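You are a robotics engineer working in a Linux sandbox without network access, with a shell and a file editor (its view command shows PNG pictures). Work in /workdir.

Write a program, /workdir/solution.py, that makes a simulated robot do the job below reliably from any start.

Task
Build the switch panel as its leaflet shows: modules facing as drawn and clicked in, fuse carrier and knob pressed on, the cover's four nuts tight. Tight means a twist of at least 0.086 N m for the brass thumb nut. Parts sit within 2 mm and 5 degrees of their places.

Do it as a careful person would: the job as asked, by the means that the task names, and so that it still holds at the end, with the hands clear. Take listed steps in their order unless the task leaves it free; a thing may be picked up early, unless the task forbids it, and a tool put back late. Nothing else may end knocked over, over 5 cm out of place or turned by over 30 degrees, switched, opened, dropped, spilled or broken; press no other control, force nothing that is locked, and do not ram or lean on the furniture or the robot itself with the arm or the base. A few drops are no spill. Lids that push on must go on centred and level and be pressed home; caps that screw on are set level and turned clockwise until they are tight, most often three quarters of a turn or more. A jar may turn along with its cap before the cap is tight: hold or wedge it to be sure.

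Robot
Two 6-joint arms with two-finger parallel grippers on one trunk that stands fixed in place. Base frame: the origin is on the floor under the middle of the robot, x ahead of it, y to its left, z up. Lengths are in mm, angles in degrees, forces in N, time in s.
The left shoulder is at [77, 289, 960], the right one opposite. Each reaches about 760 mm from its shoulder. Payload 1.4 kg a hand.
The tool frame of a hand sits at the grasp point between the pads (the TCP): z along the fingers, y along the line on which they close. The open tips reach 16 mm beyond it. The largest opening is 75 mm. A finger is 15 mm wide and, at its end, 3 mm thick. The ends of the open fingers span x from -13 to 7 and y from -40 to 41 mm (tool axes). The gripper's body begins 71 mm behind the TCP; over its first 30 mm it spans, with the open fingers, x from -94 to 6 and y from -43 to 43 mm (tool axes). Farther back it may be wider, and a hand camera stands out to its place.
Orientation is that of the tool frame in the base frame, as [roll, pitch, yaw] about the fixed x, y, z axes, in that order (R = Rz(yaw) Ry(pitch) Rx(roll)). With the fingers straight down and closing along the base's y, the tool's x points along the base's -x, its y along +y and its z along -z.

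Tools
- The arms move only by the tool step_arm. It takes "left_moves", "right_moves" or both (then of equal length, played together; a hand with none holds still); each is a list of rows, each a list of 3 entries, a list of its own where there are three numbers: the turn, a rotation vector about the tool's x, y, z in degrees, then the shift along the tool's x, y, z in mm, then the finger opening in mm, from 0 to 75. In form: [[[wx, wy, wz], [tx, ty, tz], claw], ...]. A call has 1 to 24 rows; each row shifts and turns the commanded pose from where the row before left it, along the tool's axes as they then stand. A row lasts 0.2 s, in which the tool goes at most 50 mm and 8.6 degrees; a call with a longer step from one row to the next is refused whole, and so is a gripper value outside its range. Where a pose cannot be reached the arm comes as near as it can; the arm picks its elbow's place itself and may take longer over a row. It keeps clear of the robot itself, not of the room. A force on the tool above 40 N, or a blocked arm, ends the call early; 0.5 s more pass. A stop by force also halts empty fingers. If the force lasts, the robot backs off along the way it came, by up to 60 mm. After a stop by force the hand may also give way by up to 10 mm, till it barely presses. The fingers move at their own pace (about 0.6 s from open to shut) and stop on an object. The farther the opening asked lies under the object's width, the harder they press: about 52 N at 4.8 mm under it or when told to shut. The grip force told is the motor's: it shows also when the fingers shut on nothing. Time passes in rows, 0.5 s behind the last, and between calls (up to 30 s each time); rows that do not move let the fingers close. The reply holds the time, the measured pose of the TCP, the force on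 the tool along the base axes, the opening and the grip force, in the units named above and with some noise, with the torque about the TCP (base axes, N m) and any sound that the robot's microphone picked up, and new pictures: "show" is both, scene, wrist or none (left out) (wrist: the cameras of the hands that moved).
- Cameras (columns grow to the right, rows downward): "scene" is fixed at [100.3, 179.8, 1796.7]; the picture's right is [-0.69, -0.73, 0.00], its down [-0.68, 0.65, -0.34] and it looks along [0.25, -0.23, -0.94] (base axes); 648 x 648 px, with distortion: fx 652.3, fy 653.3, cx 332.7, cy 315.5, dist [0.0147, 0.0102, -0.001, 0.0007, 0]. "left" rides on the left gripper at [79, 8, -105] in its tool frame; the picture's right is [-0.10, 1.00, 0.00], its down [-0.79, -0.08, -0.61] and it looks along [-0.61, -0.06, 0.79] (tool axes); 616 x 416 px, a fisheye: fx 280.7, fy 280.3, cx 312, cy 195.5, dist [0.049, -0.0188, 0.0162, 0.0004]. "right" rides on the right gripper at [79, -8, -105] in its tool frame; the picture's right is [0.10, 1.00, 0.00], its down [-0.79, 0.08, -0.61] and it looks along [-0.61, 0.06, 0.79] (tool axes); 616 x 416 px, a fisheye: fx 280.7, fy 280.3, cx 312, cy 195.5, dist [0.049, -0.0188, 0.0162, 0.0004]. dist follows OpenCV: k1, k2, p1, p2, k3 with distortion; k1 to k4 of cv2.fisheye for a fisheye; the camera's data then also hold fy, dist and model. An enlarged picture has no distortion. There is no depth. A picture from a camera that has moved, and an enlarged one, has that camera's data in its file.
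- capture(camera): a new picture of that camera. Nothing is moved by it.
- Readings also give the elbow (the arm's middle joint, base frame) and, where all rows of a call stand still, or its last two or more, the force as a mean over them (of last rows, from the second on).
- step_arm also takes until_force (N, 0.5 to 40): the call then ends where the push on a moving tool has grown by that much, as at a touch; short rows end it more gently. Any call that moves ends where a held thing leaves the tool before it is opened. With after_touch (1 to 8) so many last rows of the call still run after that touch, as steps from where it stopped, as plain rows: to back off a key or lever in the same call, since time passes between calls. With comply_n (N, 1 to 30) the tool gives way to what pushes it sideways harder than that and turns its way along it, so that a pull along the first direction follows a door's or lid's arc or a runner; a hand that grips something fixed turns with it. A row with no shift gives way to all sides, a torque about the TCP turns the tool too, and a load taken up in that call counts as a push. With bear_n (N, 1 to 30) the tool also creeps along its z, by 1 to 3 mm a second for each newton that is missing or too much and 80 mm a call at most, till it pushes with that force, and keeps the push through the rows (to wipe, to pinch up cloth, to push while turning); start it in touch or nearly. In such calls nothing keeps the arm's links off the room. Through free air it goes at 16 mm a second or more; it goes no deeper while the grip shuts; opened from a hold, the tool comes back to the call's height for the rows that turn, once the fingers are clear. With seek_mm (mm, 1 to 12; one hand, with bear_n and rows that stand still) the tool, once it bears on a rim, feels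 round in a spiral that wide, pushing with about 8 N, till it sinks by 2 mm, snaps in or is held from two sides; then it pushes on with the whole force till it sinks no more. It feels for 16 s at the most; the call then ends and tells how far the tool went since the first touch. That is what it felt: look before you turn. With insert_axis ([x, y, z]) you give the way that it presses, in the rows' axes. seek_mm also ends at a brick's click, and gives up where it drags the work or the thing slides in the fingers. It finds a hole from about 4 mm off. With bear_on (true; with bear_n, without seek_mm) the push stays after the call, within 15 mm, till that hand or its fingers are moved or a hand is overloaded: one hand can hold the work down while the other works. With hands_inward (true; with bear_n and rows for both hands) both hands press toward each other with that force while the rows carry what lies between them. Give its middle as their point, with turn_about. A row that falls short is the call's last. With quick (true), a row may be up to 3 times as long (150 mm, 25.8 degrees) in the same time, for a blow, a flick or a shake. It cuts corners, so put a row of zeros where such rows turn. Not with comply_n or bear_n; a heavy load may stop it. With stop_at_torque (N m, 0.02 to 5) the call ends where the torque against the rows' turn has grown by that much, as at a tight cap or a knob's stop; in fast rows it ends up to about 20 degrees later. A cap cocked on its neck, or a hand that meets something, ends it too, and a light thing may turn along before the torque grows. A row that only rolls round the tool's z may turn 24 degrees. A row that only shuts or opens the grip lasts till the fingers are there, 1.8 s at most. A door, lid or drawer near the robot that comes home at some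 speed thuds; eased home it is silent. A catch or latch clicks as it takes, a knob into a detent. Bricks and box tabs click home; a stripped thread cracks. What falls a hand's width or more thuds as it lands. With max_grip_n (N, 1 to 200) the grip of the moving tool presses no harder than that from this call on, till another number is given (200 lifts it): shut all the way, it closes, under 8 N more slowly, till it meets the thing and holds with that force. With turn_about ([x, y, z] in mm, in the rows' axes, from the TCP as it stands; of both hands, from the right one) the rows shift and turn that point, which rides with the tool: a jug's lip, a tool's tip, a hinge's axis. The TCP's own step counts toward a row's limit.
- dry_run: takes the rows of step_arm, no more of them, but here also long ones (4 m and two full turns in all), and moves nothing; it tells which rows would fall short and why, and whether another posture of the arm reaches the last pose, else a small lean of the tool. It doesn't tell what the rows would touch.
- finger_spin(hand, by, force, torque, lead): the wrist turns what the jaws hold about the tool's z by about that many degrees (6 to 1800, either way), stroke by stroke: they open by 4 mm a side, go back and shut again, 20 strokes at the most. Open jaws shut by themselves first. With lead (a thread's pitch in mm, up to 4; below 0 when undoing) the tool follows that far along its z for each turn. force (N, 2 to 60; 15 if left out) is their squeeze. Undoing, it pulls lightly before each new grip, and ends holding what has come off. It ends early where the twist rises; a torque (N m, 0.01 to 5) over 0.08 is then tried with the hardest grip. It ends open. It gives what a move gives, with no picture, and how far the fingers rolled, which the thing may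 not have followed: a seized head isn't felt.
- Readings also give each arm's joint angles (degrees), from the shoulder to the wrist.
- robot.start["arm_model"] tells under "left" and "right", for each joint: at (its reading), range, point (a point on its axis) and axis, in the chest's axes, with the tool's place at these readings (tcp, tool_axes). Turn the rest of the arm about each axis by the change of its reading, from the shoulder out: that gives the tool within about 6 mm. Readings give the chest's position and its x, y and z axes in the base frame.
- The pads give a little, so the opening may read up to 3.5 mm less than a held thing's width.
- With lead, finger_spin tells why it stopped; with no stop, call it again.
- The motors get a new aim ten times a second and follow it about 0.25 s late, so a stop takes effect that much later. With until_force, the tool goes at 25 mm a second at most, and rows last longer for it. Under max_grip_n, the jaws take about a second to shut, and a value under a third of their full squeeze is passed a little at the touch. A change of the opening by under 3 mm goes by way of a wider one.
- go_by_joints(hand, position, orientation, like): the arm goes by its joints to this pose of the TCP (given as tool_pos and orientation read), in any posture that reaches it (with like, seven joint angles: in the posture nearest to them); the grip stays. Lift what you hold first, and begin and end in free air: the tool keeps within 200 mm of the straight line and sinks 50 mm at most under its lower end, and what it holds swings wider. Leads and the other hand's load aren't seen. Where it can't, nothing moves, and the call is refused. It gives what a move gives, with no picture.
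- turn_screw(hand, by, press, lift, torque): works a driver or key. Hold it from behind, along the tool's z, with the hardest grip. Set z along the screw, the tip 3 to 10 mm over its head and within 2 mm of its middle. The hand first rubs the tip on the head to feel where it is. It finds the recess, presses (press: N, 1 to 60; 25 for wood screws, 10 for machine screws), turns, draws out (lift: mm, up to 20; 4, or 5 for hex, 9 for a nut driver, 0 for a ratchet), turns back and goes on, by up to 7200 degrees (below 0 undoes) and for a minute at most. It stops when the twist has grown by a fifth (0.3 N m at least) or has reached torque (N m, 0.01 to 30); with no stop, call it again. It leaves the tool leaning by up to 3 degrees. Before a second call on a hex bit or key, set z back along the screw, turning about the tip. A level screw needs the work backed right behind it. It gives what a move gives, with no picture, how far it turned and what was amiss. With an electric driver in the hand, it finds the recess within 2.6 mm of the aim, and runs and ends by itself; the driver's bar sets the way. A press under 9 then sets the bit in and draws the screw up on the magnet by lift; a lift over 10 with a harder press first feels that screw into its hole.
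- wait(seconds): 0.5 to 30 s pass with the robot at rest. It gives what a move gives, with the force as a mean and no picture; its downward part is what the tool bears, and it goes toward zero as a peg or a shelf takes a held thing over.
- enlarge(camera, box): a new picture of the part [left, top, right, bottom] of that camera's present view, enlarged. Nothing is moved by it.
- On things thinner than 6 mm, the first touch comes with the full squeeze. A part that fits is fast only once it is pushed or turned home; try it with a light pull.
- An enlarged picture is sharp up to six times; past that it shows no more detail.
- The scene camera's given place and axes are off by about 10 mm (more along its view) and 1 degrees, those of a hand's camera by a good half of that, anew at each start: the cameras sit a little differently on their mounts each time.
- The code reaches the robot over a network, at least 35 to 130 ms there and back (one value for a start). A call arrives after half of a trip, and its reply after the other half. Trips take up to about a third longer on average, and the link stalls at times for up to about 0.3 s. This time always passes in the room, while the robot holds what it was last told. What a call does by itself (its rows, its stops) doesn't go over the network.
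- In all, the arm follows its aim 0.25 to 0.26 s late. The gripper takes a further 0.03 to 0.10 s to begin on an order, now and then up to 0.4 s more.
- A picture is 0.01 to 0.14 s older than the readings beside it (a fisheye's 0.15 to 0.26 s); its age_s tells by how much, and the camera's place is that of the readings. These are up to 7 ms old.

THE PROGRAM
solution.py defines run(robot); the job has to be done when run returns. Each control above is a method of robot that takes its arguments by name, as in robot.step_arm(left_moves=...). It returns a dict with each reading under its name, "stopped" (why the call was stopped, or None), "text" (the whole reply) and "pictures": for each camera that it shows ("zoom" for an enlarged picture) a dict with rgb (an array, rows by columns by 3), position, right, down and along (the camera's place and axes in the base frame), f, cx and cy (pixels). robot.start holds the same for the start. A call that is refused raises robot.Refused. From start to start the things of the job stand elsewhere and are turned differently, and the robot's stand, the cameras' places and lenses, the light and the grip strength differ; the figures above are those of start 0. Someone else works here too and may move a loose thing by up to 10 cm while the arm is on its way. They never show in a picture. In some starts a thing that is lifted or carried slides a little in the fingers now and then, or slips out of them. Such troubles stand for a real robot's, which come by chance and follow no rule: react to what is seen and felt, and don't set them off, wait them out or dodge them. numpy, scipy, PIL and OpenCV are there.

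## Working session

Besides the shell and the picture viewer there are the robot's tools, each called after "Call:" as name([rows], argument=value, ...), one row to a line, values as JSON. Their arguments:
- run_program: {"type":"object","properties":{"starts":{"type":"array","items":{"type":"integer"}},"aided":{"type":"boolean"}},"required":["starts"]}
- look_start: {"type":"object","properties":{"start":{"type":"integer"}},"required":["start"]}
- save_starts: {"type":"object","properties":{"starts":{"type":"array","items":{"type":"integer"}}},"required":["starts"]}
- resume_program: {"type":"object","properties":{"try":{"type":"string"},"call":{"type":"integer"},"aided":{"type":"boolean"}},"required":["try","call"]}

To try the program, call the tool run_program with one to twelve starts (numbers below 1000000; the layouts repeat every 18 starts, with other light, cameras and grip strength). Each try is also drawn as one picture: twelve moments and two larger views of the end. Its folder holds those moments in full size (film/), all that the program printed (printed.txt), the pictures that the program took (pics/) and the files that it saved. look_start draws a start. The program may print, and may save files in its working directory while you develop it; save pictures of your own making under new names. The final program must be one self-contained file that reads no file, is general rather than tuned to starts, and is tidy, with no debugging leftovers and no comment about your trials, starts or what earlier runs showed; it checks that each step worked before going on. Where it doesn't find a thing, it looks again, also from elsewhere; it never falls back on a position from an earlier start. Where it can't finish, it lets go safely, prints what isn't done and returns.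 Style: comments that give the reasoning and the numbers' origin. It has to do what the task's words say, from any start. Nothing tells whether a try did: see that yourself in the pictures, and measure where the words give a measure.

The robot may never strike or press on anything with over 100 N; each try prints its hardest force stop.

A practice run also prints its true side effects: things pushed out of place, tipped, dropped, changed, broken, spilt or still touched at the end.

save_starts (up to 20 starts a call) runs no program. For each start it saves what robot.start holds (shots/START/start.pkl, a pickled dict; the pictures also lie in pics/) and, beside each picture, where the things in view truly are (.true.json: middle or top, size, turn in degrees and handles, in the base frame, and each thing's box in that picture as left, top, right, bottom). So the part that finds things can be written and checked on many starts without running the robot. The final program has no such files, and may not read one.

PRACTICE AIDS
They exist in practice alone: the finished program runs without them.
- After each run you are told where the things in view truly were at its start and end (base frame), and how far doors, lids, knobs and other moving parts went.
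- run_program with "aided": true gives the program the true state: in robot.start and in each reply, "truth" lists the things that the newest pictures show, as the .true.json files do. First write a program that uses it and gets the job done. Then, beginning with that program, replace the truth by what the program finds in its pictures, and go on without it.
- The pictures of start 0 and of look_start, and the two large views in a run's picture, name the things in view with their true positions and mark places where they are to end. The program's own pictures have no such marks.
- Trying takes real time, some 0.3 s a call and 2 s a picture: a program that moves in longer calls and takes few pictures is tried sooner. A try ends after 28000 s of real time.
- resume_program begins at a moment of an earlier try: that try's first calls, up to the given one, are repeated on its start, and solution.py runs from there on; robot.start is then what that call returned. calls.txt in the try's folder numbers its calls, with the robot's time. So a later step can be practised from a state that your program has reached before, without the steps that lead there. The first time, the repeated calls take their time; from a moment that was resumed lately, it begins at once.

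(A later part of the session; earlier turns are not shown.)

```bash
cd /workdir/dev; wc -l src/*.py; cat src/i_handle.py
```

```text
    81 src/a_geom.py
   199 src/b_arm.py
   202 src/c_vision.py
   230 src/d_models.py
   303 src/e_scene.py
   266 src/f_find.py
   201 src/g_plan.py
   242 src/g_take.py
   212 src/h_look.py
   248 src/i_handle.py
   248 src/j_job.py
  2432 total
# ----------------------------------------------------------------------------------------------
# Picking things up, setting them down, and fitting them
# ----------------------------------------------------------------------------------------------

@dataclasses.dataclass
class Fitting:
    """How a kind of thing goes into its seat. Heights are those of its foot over the seat."""
    hover: float  # it is aimed from here, clear of all that stands round the seat
    depth: float  # the hand is sent down to here
    entered: float  # below this it is in
    within: float  # how near the aim has to be: about half of what the lead-in forgives
    release: float = 0.0  # it may be let go this high
    rim: float = 0.0  # where a small part comes to stand if it misses
    force: float = 0.0  # a part that is a tight fit is pushed in with this
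    catch: float = 0.0  # one that would stick half-way, and tip over there, is pushed on with this
    top: float = FLANGE  # the height (over its foot) of the face that is pressed
    spread: tuple = (4, 4)  # the fingers' opening for that, along and across it, to spare marks and holes


MODULE = Fitting(37, 8, BODY - 3.5, 0.9, 13.5)
FITTINGS = {"fuse base": dataclasses.replace(MODULE, catch=18, spread=(34, 12)),
            "lamp": dataclasses.replace(MODULE, catch=18, top=33),
            "rocker": dataclasses.replace(MODULE, top=33.2),
            "dimmer": dataclasses.replace(MODULE, spread=(24, 24)),
            "usb": dataclasses.replace(MODULE, spread=(24, 24)),
            "socket": dataclasses.replace(MODULE, spread=(30, 30)),
            # The fingertips come to rest on the modules, with the studs 2.5 mm into the cover's holes.
            "cover": Fitting(17, 6, 11.2, 1.0, 16, top=COVER_THICKNESS),
            "nut": Fitting(11, 2, 8, 0.6, rim=STUD_HEIGHT - COVER_THICKNESS),
            "knob": Fitting(13.5, 0, 6, 0.7, rim=10, force=8, top=15.2),
            "carrier": Fitting(13, 0, 5.5, 0.7, rim=9.5, force=12, top=22)}
# Where else to aim (mm ahead and aside) if a part does not go in; its lead-in forgives about 1.4 mm.
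TRIES = [(0, 0), (1.5, 0), (-1.5, 0), (0, 1.5), (0, -1.5), (2.5, 1), (-2.5, -1), (2.5, -1), (-2.5, 1)]
# How a module may stand in its slot: home, half-way in, or tipped till its flange meets the deck.
STANCES = ([shift(), shift(z=13)] + [pose(turn("x", 27 * way), (0, 5.4 * way, 13)) for way in (-1, 1)]
           + [pose(turn("y", 26 * way), (-5.4 * way, 0, 13)) for way in (-1, 1)])


class Handler(Lookout):
    def sight(self, hand, things, points, margin=20.0):
        """Put these things right from one close picture of the points."""
        if self.base in things and things[-1].kind == "nut":
            margin = 45  # at the cover's corners it takes the nearest modules to tell where the base is
        view = self.look(hand, None if np.ptp(points, axis=0).max() > 200 else points, margin)
        for thing in things:
            if thing.parent is None and thing is not self.base and view.screened(thing):  # then its neighbours guide the hand
                near = [other for other in self.scene.known if other is self.base or other is not thing and view.shows(other) > 0.3]
                if sum(view.track(other, 0.65) for other in near):
                    continue
            if thing.fallen:  # its edges tell its pose less well, so it must not have much say about the arm's
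                self.scene.loosen(thing, (1.5, 1.5, 3, 3))
            if not view.track(thing) and not (thing.parent is hand and view.screened(thing)):
                self.scene.loosen(thing, (4, 4, 6, 6) if thing.parent or thing.fallen else (4, 0, 0, 3))
                if not view.track(thing, 0.65):
                    raise Trouble(f"the {thing.kind} is not where it should be")
            if thing.kind in WIDTH and thing.parent is None and not thing.fallen:
                self.make_sure(view, thing)

    def make_sure(self, view, thing):
        """A module that is clicked in stays in, so its kind and facing are checked once more from close by."""
        kind, yaw = look_alike(view, thing) or (None, 0)
        others, T = [other for other in self.scene.things if other.kind == kind], thing.T @ flat(0, 0, 0, yaw)
        if not others:
            return
        if kind != thing.kind:  # if all of that kind seem to be known, one of them is mistaken too
            for mistaken in [thing] + others * all(other.known for other in others):
                self.scene.lose(mistaken)
            thing = next(other for other in others if not other.known)
        self.scene.put(thing, T, None, (1.5, 0.1, 0.1, 2))
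        raise Trouble(f"a {kind} was mistaken")

    def align(self, hand, goal, things, points, within, lever=0.0):
        """Lower the tool to the pose goal() till a picture shows that it stands there.

        Gives how much higher it stands than it should.
        """
        for attempt in range(6):
            hand.lower(goal(), within, lever)
            self.sight(hand, things, points())
            miss, swing = hand.T[:3, 3] - goal()[:3, 3], np.radians(yaw_of(hand.T @ inv(goal())))
            log("align", miss, rotvec(hand.T[:3, :3] @ goal()[:3, :3].T), "short", hand.short)  #DEV
            if np.linalg.norm([*miss[:2], lever * swing]) < within * (1 + attempt / 4) and abs(miss[2]) < 3:
                return miss[2] - hand.short[2]
        raise Trouble(f"the {hand.side} hand does not come to rest where it should")

    def reach(self, hand, things, tool, opening):
        """Bring the open fingers round the last of the things; tool is their pose in its axes."""
        thing = things[-1]
        tips = apply(thing.T @ tool, [(x, y * opening / 2, FINGER_TIP) for x in (FINGER_SLICES[0][1], FINGER_FRONT) for y in (-1, 1)])
        closing = (thing.T @ tool)[:3, 1]
        # They wait just above the thing, and then come down square to the line along which they close.
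        rise = unit(UP - closing * closing[2]) * (corners_of(thing)[:, 2].max() + 4 - tips[:, 2].min())
        hand.set_claw(opening)
        self.travel(hand, standoff(thing.T @ tool))
        self.scene.loosen(things[0], (1.5, 0, 0, 1.5))
        self.sight(hand, things, corners_of(thing), 35)
        high = self.align(hand, lambda: shift(*rise) @ thing.T @ tool, things, lambda: corners_of(thing), 2.5)
        hand.slide(-rise - high * UP)
        if hand.short[2] > 2.5:  # friction has held the arm up
            hand.slide(-hand.short[2] * UP)

    def shut(self, hand, thing, width, grip=FULL_GRIP):
        hand.set_claw(0, grip)
        if abs(hand.width + 1 - width) > 3:  # the pads give by about a millimetre
            raise Trouble(f"the fingers did not close on the {thing.kind}")

    def pick(self, move):
        hand, thing = move.hand, move.thing
        self.reach(hand, [thing], move.reach, move.opening)
        if not np.allclose(move.reach, move.grasp):  # a quick grip can flick a thing that stands askew away
            hand.set_claw(0, 7)
            hand.play([hand.aim] * 6)
            log("gentle", hand.width, hand.squeeze)  #DEV
        self.shut(hand, thing, move.width)
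        log("shut", hand.width, hand.squeeze, hand.short)  #DEV
        thing.origin = thing.T if thing.parent is None else thing.origin
        self.scene.put(thing, thing.T @ move.reach @ inv(move.grasp), hand, (1.5, 1, 2, 3))
        hand.slide((0, 0, 30))
        self.sight(hand, [thing], corners_of(thing))
        log("held", twist(move.grasp @ thing.local))  #DEV

    def let_go(self, hand, parent, spread):
        thing = self.scene.held(hand)
        hand.set_claw(hand.width + 1 + (LOOSE / 2 if thing is self.cover else LOOSE))  # the rockers' keys are near
        self.scene.put(thing, thing.T, parent, spread)
        hand.slide((0, 0, 38 if thing.fallen else 30))

    def set_down(self, hand, T):
        """Put the held thing on the table at the pose T."""
        thing = self.scene.held(hand)
        self.travel(hand, standoff(T @ inv(thing.local)))
        self.scene.loosen(thing, (0.3, 0.3, 0.5, 0.5))
        self.bearings(self.look(hand))
        if T is not thing.origin and self.room.bare_round(T[:3, 3]) < 18:
            raise Trouble(f"the place for the {thing.kind} is not free")
        with contextlib.suppress(Trouble):  # however it sits in the fingers, it is better off on the table
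            self.sight(hand, [thing], corners_of(thing))
        thing.moves += 1
        hand.lower(shift(z=12) @ T @ inv(thing.local), 3)
        with contextlib.suppress(Trouble):
            hand.slide((0, 0, -15))  # the arm is so soft that 3 mm too far make only 2 N
        self.let_go(hand, None, (0, 0, 0, 0))
        if not thing.fallen:
            self.scene.put(thing, flat(*T[:3, 3], yaw_of(T)), None, (4, 0.1, 0.1, 4))
            with contextlib.suppress(Trouble):
                return self.sight(hand, [thing], corners_of(thing))
        self.scene.lose(thing)  # it may have rocked or rolled on, and a fallen one's marks have not been seen yet

    def bring(self, hand, seat, fitting):
        """Hold a thing over its seat on the base; gives its height over the seat."""
        thing = self.scene.held(hand)

        def goal():
            return shift(z=fitting.hover) @ self.base.T @ seat @ inv(thing.local)

        def points():
            self.scene.loosen(thing, (0.2, 0.2, 0.3, 0.3))
            return np.r_[corners_of(thing), corners_of(thing, self.base.T @ seat)]

        lever = 0.8 * thing.model.radius if SYMMETRY[thing.kind] else 0
        return fitting.hover + self.align(hand, goal, [self.base, thing], points, fitting.within, lever)

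    def offset(self, hand, thing, seat):
        """Where a picture shows a thing to be, in the axes of its seat."""
        self.scene.loosen(thing, (0.4, 1, 1, 1))
        self.scene.loosen(self.base, (0.5, 0, 0, 0.2))
        self.sight(hand, [self.base, thing], corners_of(thing), 25)
        log("offset", twist(inv(self.base.T @ seat) @ thing.T), "short", hand.short, hand.force, *truth_off(self, thing, seat))  #DEV
        return inv(self.base.T @ seat) @ thing.T

    def set_in(self, hand, seat):
        """Lower the held thing into its seat and let it go there."""
        thing = self.scene.held(hand)
        fitting, aim = FITTINGS[thing.kind], seat
        self.travel(hand, shift(z=fitting.hover + 20) @ self.base.T @ seat @ inv(thing.local))
        self.scene.loosen(thing, (0.5, 0.5, 1, 1))
        view = self.look(hand)
        self.bearings(view)
        view.track(thing)
        # A picture tells a small part's distance only to a few millimetres. Once the part stands on
        # the rim its height is known, and that settles it. A nut sinks so little that only the joints
        # can tell, and only by comparison, so it is first stood on its stud's top on purpose.
        nut, highest = thing.kind == "nut", -np.inf
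        for ahead, aside in [(0, 4.5)] * nut + [(0, 0)] + TRIES[:9 if nut else 4]:
            axes = unit((inv(self.base.T @ aim) @ hand.T)[:2, :2].T)
            hand.slide((0, 0, fitting.depth - self.bring(hand, aim @ shift(*[ahead, aside] @ axes), fitting)))
            if fitting.force:
                hand.bear(fitting.force)
            place, height = self.offset(hand, thing, aim)[:3, 3], (forward(hand.sign, hand.q) @ [0, 0, 10, 1])[2]
            highest = max(highest, height)
            log("  sunk", round(highest - height, 1))  #DEV
            strayed = apply(inv(seat) @ aim, place)[:2]
            if place[2] < fitting.entered and (height < highest - 1.6 if nut else np.linalg.norm(strayed) < 2.8 or fitting.rim):
                thing.seat = seat
                if fitting.catch:
                    hand.bear(fitting.catch)
                return
            if fitting.rim:
                ray = place - apply(inv(self.base.T @ aim), (hand.T @ hand.eye)[:3, 3])
                aim = aim @ shift(*ray / ray[2] * np.clip(place[2] - fitting.rim, -3, 3))
            else:  # a larger one shows well how far it strays on its way down, and that is much alike each time
                aim = aim @ shift(*np.clip(-0.6 * strayed, -2.5, 2.5))
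            hand.slide((0, 0, fitting.hover - fitting.depth))
        raise Trouble(f"the {thing.kind} does not go in")

    def seated(self, hand, thing):
        """Where a thing that is in its seat stands. The seat holds it sideways, so only its height is sought."""
        self.scene.put(thing, self.base.T @ thing.seat, self.base, (0.3, 4, 1.5, 1))
        return self.offset(hand, thing, thing.seat)

    def stance(self, hand, thing):
        """The same for a thing that may have tipped over in its seat."""
        seat, shares = self.base.T @ thing.seat, []
        view = self.look(hand, corners_of(thing, seat), 35)
        for off in STANCES if thing.kind in WIDTH else STANCES[:1]:
            self.scene.put(thing, seat @ off, self.base, (0.7, 4, 2, 1))
            shares.append(view.fit(thing).share)
        log("stance", np.round(shares, 2))  #DEV
        self.scene.put(thing, seat @ STANCES[np.argmax(shares)], self.base, (0.7, 4, 2, 1))
        return self.offset(hand, thing, thing.seat)

    def press(self, hand, thing):
        """Press a thing home with the fingertips; the cover needs that only if it hangs."""
        fitting, R = FITTINGS[thing.kind], hand.T[:3, :3]
        across = abs((R.T @ thing.T[:3, 0])[1]) > 0.7
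        off = self.seated(hand, thing) if thing is self.cover else self.offset(hand, thing, thing.seat)
        # A catch takes at about 15 N, and the last millimetre is too little to be seen for certain.
        # So a thing counts as home only after a press that found it nearly there.
        firm = thing is self.cover
        for attempt, force in enumerate((18, 18, 20, 24, 24, 0)):
            tops = corners_of(thing, off)[:, 2] - corners_of(thing, np.eye(4))[:, 2]
            if firm and off[2, 3] < 1.5 and tops.max() < 2.5:
                return
            if not force or tilt_of(off) > 12:
                break
            firm = firm or off[2, 3] < 4.5
            # A thing that stands cocked is pressed on its high side.
            cocked = attempt > 0 and np.ptp(tops) > 2
            spot = corners_of(thing, np.eye(4))[tops.argmax(), :2] * [0.3, 0.65] * cocked
            if thing is self.cover:
                spot = np.sign(off[2, :2] + 1e-9) * [118, 40]
            hand.set_claw(4 if cocked else fitting.spread[int(across)])
            high = self.align(hand, lambda: tip_pose(R, *apply(thing.T, (*spot, fitting.top + 7))), [self.base, thing], lambda: corners_of(thing), 2.5)
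            hand.slide((0, 0, -7 - high - (inv(self.base.T @ thing.seat) @ thing.T)[2, 3]))
            hand.bear(force)
            hand.slide((0, 0, 27))
            off = self.seated(hand, thing)
        raise Trouble(f"the {thing.kind} does not go home")
```

```bash
cd /workdir/dev; cat src/j_job.py
```

```text
# ----------------------------------------------------------------------------------------------
# The job
# ----------------------------------------------------------------------------------------------

# A nut that is set on its stud stands 5 mm over the cover, and comes down 0.8 mm with each turn (M5).
THREAD, LEAD = 5.0, 0.8
# Under this grip a nut follows the fingers while it runs free, and slips at about 0.2 N m.
SPIN_GRIP = 30
# The task asks for 0.086 N m. The joints' friction shows in the reading with up to 0.1 N m.
TIGHT = 0.3

STEPS = ([(kind, shift(x, y, DECK - BODY)) for kind, x, y in LEAFLET] + [("cover", shift(z=DECK))]
         + [("nut", shift(x, y, DECK + COVER_THICKNESS)) for x, y in STUDS]
         + [("knob", shift(3 * PITCH, ROW, DECK + 10)), ("carrier", shift(-3.5 * PITCH, ROW, DECK + 0.5))])


class Job(Handler):
    def survey(self):
        if not self.base.known:
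            self.calibrate()
        with contextlib.suppress(Trouble):  # what is still missing is looked for again when its turn comes
            self.search(self.scene.things)

    def clear_gap(self):
        """No finger fits round a nut that stands between the base and the plinth. So the base, while it is
        still empty, is drawn forward a little, and the nut is put where there is room."""
        home = self.base.origin = self.base.T if self.base.origin is None else self.base.origin
        for nut in self.at_hand("nut"):
            along, across, _ = np.abs(apply(inv(home), nut.T[:3, 3]))
            if along < 140 and across < 120 and nut.T[0, 3] > home[0, 3] and not self.room.holds(nut.T[:3, 3], 25):
                # At a lean of 31 degrees the fingers' slanting backs pass the plinth, and their fronts need 40 mm.
                self.draw_base(home[0, 3] + across - 125)
                self.check_on(nut)
                if not nut.known:
                    raise Trouble("the nut behind the base is gone")
                tool, width = tip_pose(turn("y", -31) @ DOWN, *nut.T[:3, 3] + (-3, 0, 5)), GRIPS["nut"][1]
                hand, grasp, self.busy = self.planner.handiest(tool), inv(nut.T) @ tool, nut
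                self.pick(Move(0, hand, nut, grasp, opening_for(width), grasp, width, None))
                nut.origin = None
                self.put_back(hand)

    def draw_base(self, x):
        """Draw the base up to this distance from the robot, with a finger in each of the two middle wide slots."""
        side = np.sign(self.base.T[0, 1])
        tool = flat(0, -ROW, 0, 90 * side) @ tip_pose(turn("y", -10) @ DOWN, 0, 0, DECK - 11)
        for _ in range(3):
            left, way = self.base.T[0, 3] - x, -side * self.base.T[:3, 1]
            if left < 4:
                return
            hand = self.planner.handiest(self.base.T @ tool)
            self.reach(hand, [self.base], tool, 30)
            hand.shove(way, left + 12)  # the fingers have that much play in the slots
            hand.slide((0, 0, 45))
            self.base.local = shift(*way * left) @ self.base.T
            self.scene.loosen(self.base, (5, 0, 0, 2))
            self.bearings(self.look(hand))
            log("dragged", left, self.base.T[0, 3] - x, twist(self.base.T), truth_rel(self, "nut", self.base.T[:3, 3] + [100, 0, 0])[-2:])  #DEV

    def at_hand(self, kind):
        """The things of this kind to choose from; one that has gone astray is found and dealt with first."""
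        things = [thing for thing in self.scene.things if thing.kind == kind]
        lost = [thing for thing in things if thing.lost and not thing.known]
        if lost or not any(thing.known for thing in things):
            self.search(lost or things[:1])
        known = [thing for thing in things if thing.known]
        return [thing for thing in known if thing.fallen or thing.T[2, 3] > TABLE + 5][:1] or known

    def fetch(self, kind, seat):
        """Get a thing of this kind into a hand that can bring it to the seat; gives hand and seat."""
        for _ in range(8):
            things = self.at_hand(kind)
            if things[0].fallen:
                move, direct = self.planner.plan_righting(things[0]), False
            else:
                move, direct = self.planner.plan(things, self.base.T @ seat, FITTINGS[kind].release)
            log("PLAN", kind, move.hand.side, round(move.cost, 1), "lean", round(tilt_of(move.thing.T @ move.reach @ pose(DOWN))), round(tilt_of(move.target @ move.grasp @ pose(DOWN))), "odd" + str(twist(move.reach @ inv(move.grasp))[3:].round()) if not np.allclose(move.reach, move.grasp) else "", f"tilt {tilt_of(move.thing.T):.0f}>{tilt_of(move.target):.0f}" * int(move.thing.fallen), move.thing.T[:2, 3].round(), "" if direct else move.target[:2, 3].round())  #DEV
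            seat_turned, self.busy = inv(self.base.T) @ move.target, move.thing
            self.pick(move)
            if direct:
                return move.hand, seat_turned
            self.set_down(move.hand, move.target)
        raise Trouble(f"no hand can bring the {kind} to its place")

    def fit(self, kind, seat):
        """Put a thing of this kind in its seat and make it fast there; goes on from an earlier attempt."""
        thing = next((thing for thing in self.scene.known if thing.kind == kind and thing.parent is self.base), None)
        if thing is None:
            hand, seat = self.fetch(kind, seat)
            thing = self.scene.held(hand)
            self.set_in(hand, seat)
            if kind == "nut":  # a first turn lets the thread take, so that the nut stays when it is let go
                self.stroke(hand, self.base.T @ seat @ shift(z=THREAD - 1), inv(self.base.T @ seat @ shift(z=THREAD)) @ hand.T, 0, 30)
            self.let_go(hand, self.base, (0.5, 5, 2, 1))
        elif kind != "nut":
            hand, grasp, _ = self.planner.at_seat(thing)
            self.travel(hand, standoff(self.base.T @ thing.seat @ grasp))
            self.bearings(self.look(hand))
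        if kind == "nut":
            self.screw_down(thing)
        else:
            self.press(hand, thing)
        if thing is self.cover:  # it has a millimetre of play on the studs
            thing.seat = flat(*thing.local[:2, 3], DECK, yaw_of(thing.local))
            thing.model.edges["rim_step"][:] = ANY  # its edges now show against all sorts of things
        self.scene.fix(thing, thing.seat)
        self.base.looks = "filled base" if self.cover in self.scene.things else "panel"

    def stroke(self, hand, T, grasp, start, end, pace=1.0, **options):
        """Turn the tool clockwise about a nut at pose T, from one angle to another."""
        angles = np.linspace(start, end, 2 + int(abs(end - start) / (7.5 * pace)))
        hand.follow([hand.reading(T @ flat(0, 0, 0, -angle) @ grasp) for angle in angles], pace, **options)

    def screw_down(self, nut):
        """Turn a nut stroke by stroke till it is down and tight, with a look before each new grip."""
        def place():
            return self.base.T @ nut.seat @ shift(z=max(0.0, THREAD - LEAD * nut.turned / 360))

        def angle_now():
            return stroke / 2 - wrap(yaw_of(inv(place()) @ hand.T @ inv(grasp)) + stroke / 2)

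        hand, grasp, stroke = self.planner.at_seat(nut)
        log("SCREW", hand.side, "lean", round(tilt_of(grasp @ pose(DOWN))), stroke)  #DEV
        width = GRIPS["nut"][1]
        self.scene.put(nut, place(), self.base, (0.15, 0.7, 0.1, 0.1))
        self.reach(hand, [self.base, nut], grasp, opening_for(width))
        while nut.turned < 1.6 * 360 * THREAD / LEAD:
            hand.follow([hand.reading(place() @ grasp)])
            self.shut(hand, nut, width, SPIN_GRIP)
            first, tight = angle_now(), False
            if nut.turned + stroke < 0.85 * 360 * THREAD / LEAD:
                self.stroke(hand, place(), grasp, 0, stroke)
            else:
                tight = self.tighten(hand, place(), grasp, stroke)
            last, moment = angle_now(), hand.moment
            nut.turned += last - first
            hand.set_claw(opening_for(width))
            if tight:
                return hand.slide((0, 0, 24))
            self.stroke(hand, place(), grasp, last, 0, 2.0)
            hand.fall_in_step()
            self.scene.put(nut, place(), self.base, (0.15, 0.7, 0.1, 0.1))
            self.scene.loosen(self.base, (0.5, 0, 0, 0.2))
            self.sight(hand, [self.base, nut], corners_of(nut))
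            log("stroke", round(nut.turned), round(last - first), "m", moment, "h", (inv(nut.seat) @ nut.local)[:3, 3], "miss", apply(inv(place() @ grasp), hand.T[:3, 3]), *truth_off(self, nut, nut.seat))  #DEV
        raise Trouble("the nut does not get tight")

    def tighten(self, hand, T, grasp, stroke):
        """A stroke in short steps, feeling the twist after each; tells whether the nut got tight."""
        angle, step, grip = 0, 12, SPIN_GRIP
        while angle < stroke:
            self.stroke(hand, T, grasp, angle, min(stroke, angle + step), max_grip_n=grip)
            angle += step
            log("  twist", angle, hand.moment, hand.width)  #DEV
            if hand.moment[2] > TIGHT and grip == FULL_GRIP:
                return True
            if hand.moment[2] > TIGHT / 2.3:
                step, grip = 3, FULL_GRIP
        return False

    def put_back(self, hand):
        """Stand the held thing where it came from, or at the free spot that suits the grasp best."""
        thing = self.scene.held(hand)
        spots = [] if thing is self.cover else self.planner.free_spots(thing)
        places = [thing.origin] * (thing.origin is not None) + [flat(*spot, yaw) for spot in spots for yaw in range(0, 360, 30)]
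        tools = np.array(places) @ inv(thing.local)
        cost = self.planner.costs(hand, [tools, standoff(tools)], hand.width + LOOSE, self.planner.obstacles(hand))
        self.set_down(hand, places[cost.argmin()])

    def recover(self):
        """After some trouble: hands free and clear, and a fresh look at the thing in question."""
        for hand in self.scene.hands:
            if hand in self.parked:
                continue
            self.planner.mishaps.append(hand.T)
            hand.forget_lag()
            thing = self.scene.held(hand)
            if thing is not None and hand.width < 0.6 * min(size for size in GRIPS[thing.kind][1:] if size):
                self.scene.lose(thing)
            elif thing is not None and thing.kind == "nut" and thing.seat is not None:
                self.scene.put(thing, thing.T, self.base, (0.5, 2, 1, 1))
            if not hand.in_step:
                hand.fall_in_step()
            if self.scene.held(hand) is None and hand.claw == 0:
                hand.set_claw(hand.width + 1 + LOOSE)
            with contextlib.suppress(Trouble):
                hand.slide((0, 0, 35))
            if self.scene.held(hand) is not None:
                self.put_back(hand)
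        if self.busy is not None and self.busy.known:
            self.check_on(self.busy)

    def check_on(self, thing):
        """Look at a thing from above; it has to be sought anew if it is not where it was, or not in its seat."""
        hand = self.nearer(thing.T[:3, 3])[0]
        hand.set_claw(75)
        view = self.look_at(hand, thing.T[:3, 3])
        if view is not None:
            self.bearings(view)
        if thing.parent is None:
            there = view is not None and thing.known and not thing.fallen and view.track(thing, 0.7)
            there = there and (thing is self.cover or self.look(hand, corners_of(thing)).track(thing, 0.7))
        else:
            there = view is None or thing.turned > 360  # the thread holds a nut that is a turn down
            with contextlib.suppress(Trouble):
                off = np.eye(4) if there else self.stance(hand, thing)
                if thing.kind in WIDTH and tilt_of(off) > 12:  # pressing only wedges it; it is taken out like a fallen one
                    thing.fallen, thing.model, thing.seat = True, part_model(thing.kind, True), None
                    return self.scene.put(thing, thing.T, None, (1, 1, 2, 2))
                there = np.linalg.norm(apply(off, UP * 10)[:2]) < 4 and tilt_of(off) < 20
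        if not there:
            self.scene.lose(thing)

    def attempt(self, step, *arguments):
        """Do a step, putting things right and trying again if it goes wrong; tells whether it is done."""
        self.planner.mishaps, self.busy = [], None
        for attempt in range(8):
            try:
                if attempt:
                    self.recover()
                step(*arguments)
                return True
            except (Trouble, self.robot.Refused) as trouble:
                print(f"Trouble: {trouble}")
                log("TROUBLE", trouble, [frame.name for frame in traceback.extract_tb(trouble.__traceback__)][1:])  #DEV
                checkpoint(self)  #DEV
                if isinstance(trouble, NotFound):
                    break
        return False

    def finish(self):
        """Put down what is held and take the hands away."""
        for _ in range(3):
            with contextlib.suppress(Trouble, self.robot.Refused):
                if any(self.scene.held(hand) for hand in self.scene.hands):
                    self.recover()
                for hand in self.scene.hands:
                    self.park(hand)
                return


def run(robot):
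    job, left = Job(robot), list(STEPS)
    if job.attempt(job.survey):
        job.attempt(job.clear_gap)
        while left and job.attempt(job.fit, *left[0]):
            left.pop(0)
    job.finish()
    print("Not fitted: " + ", ".join(kind for kind, _ in left) if left else "The panel is built.")
```

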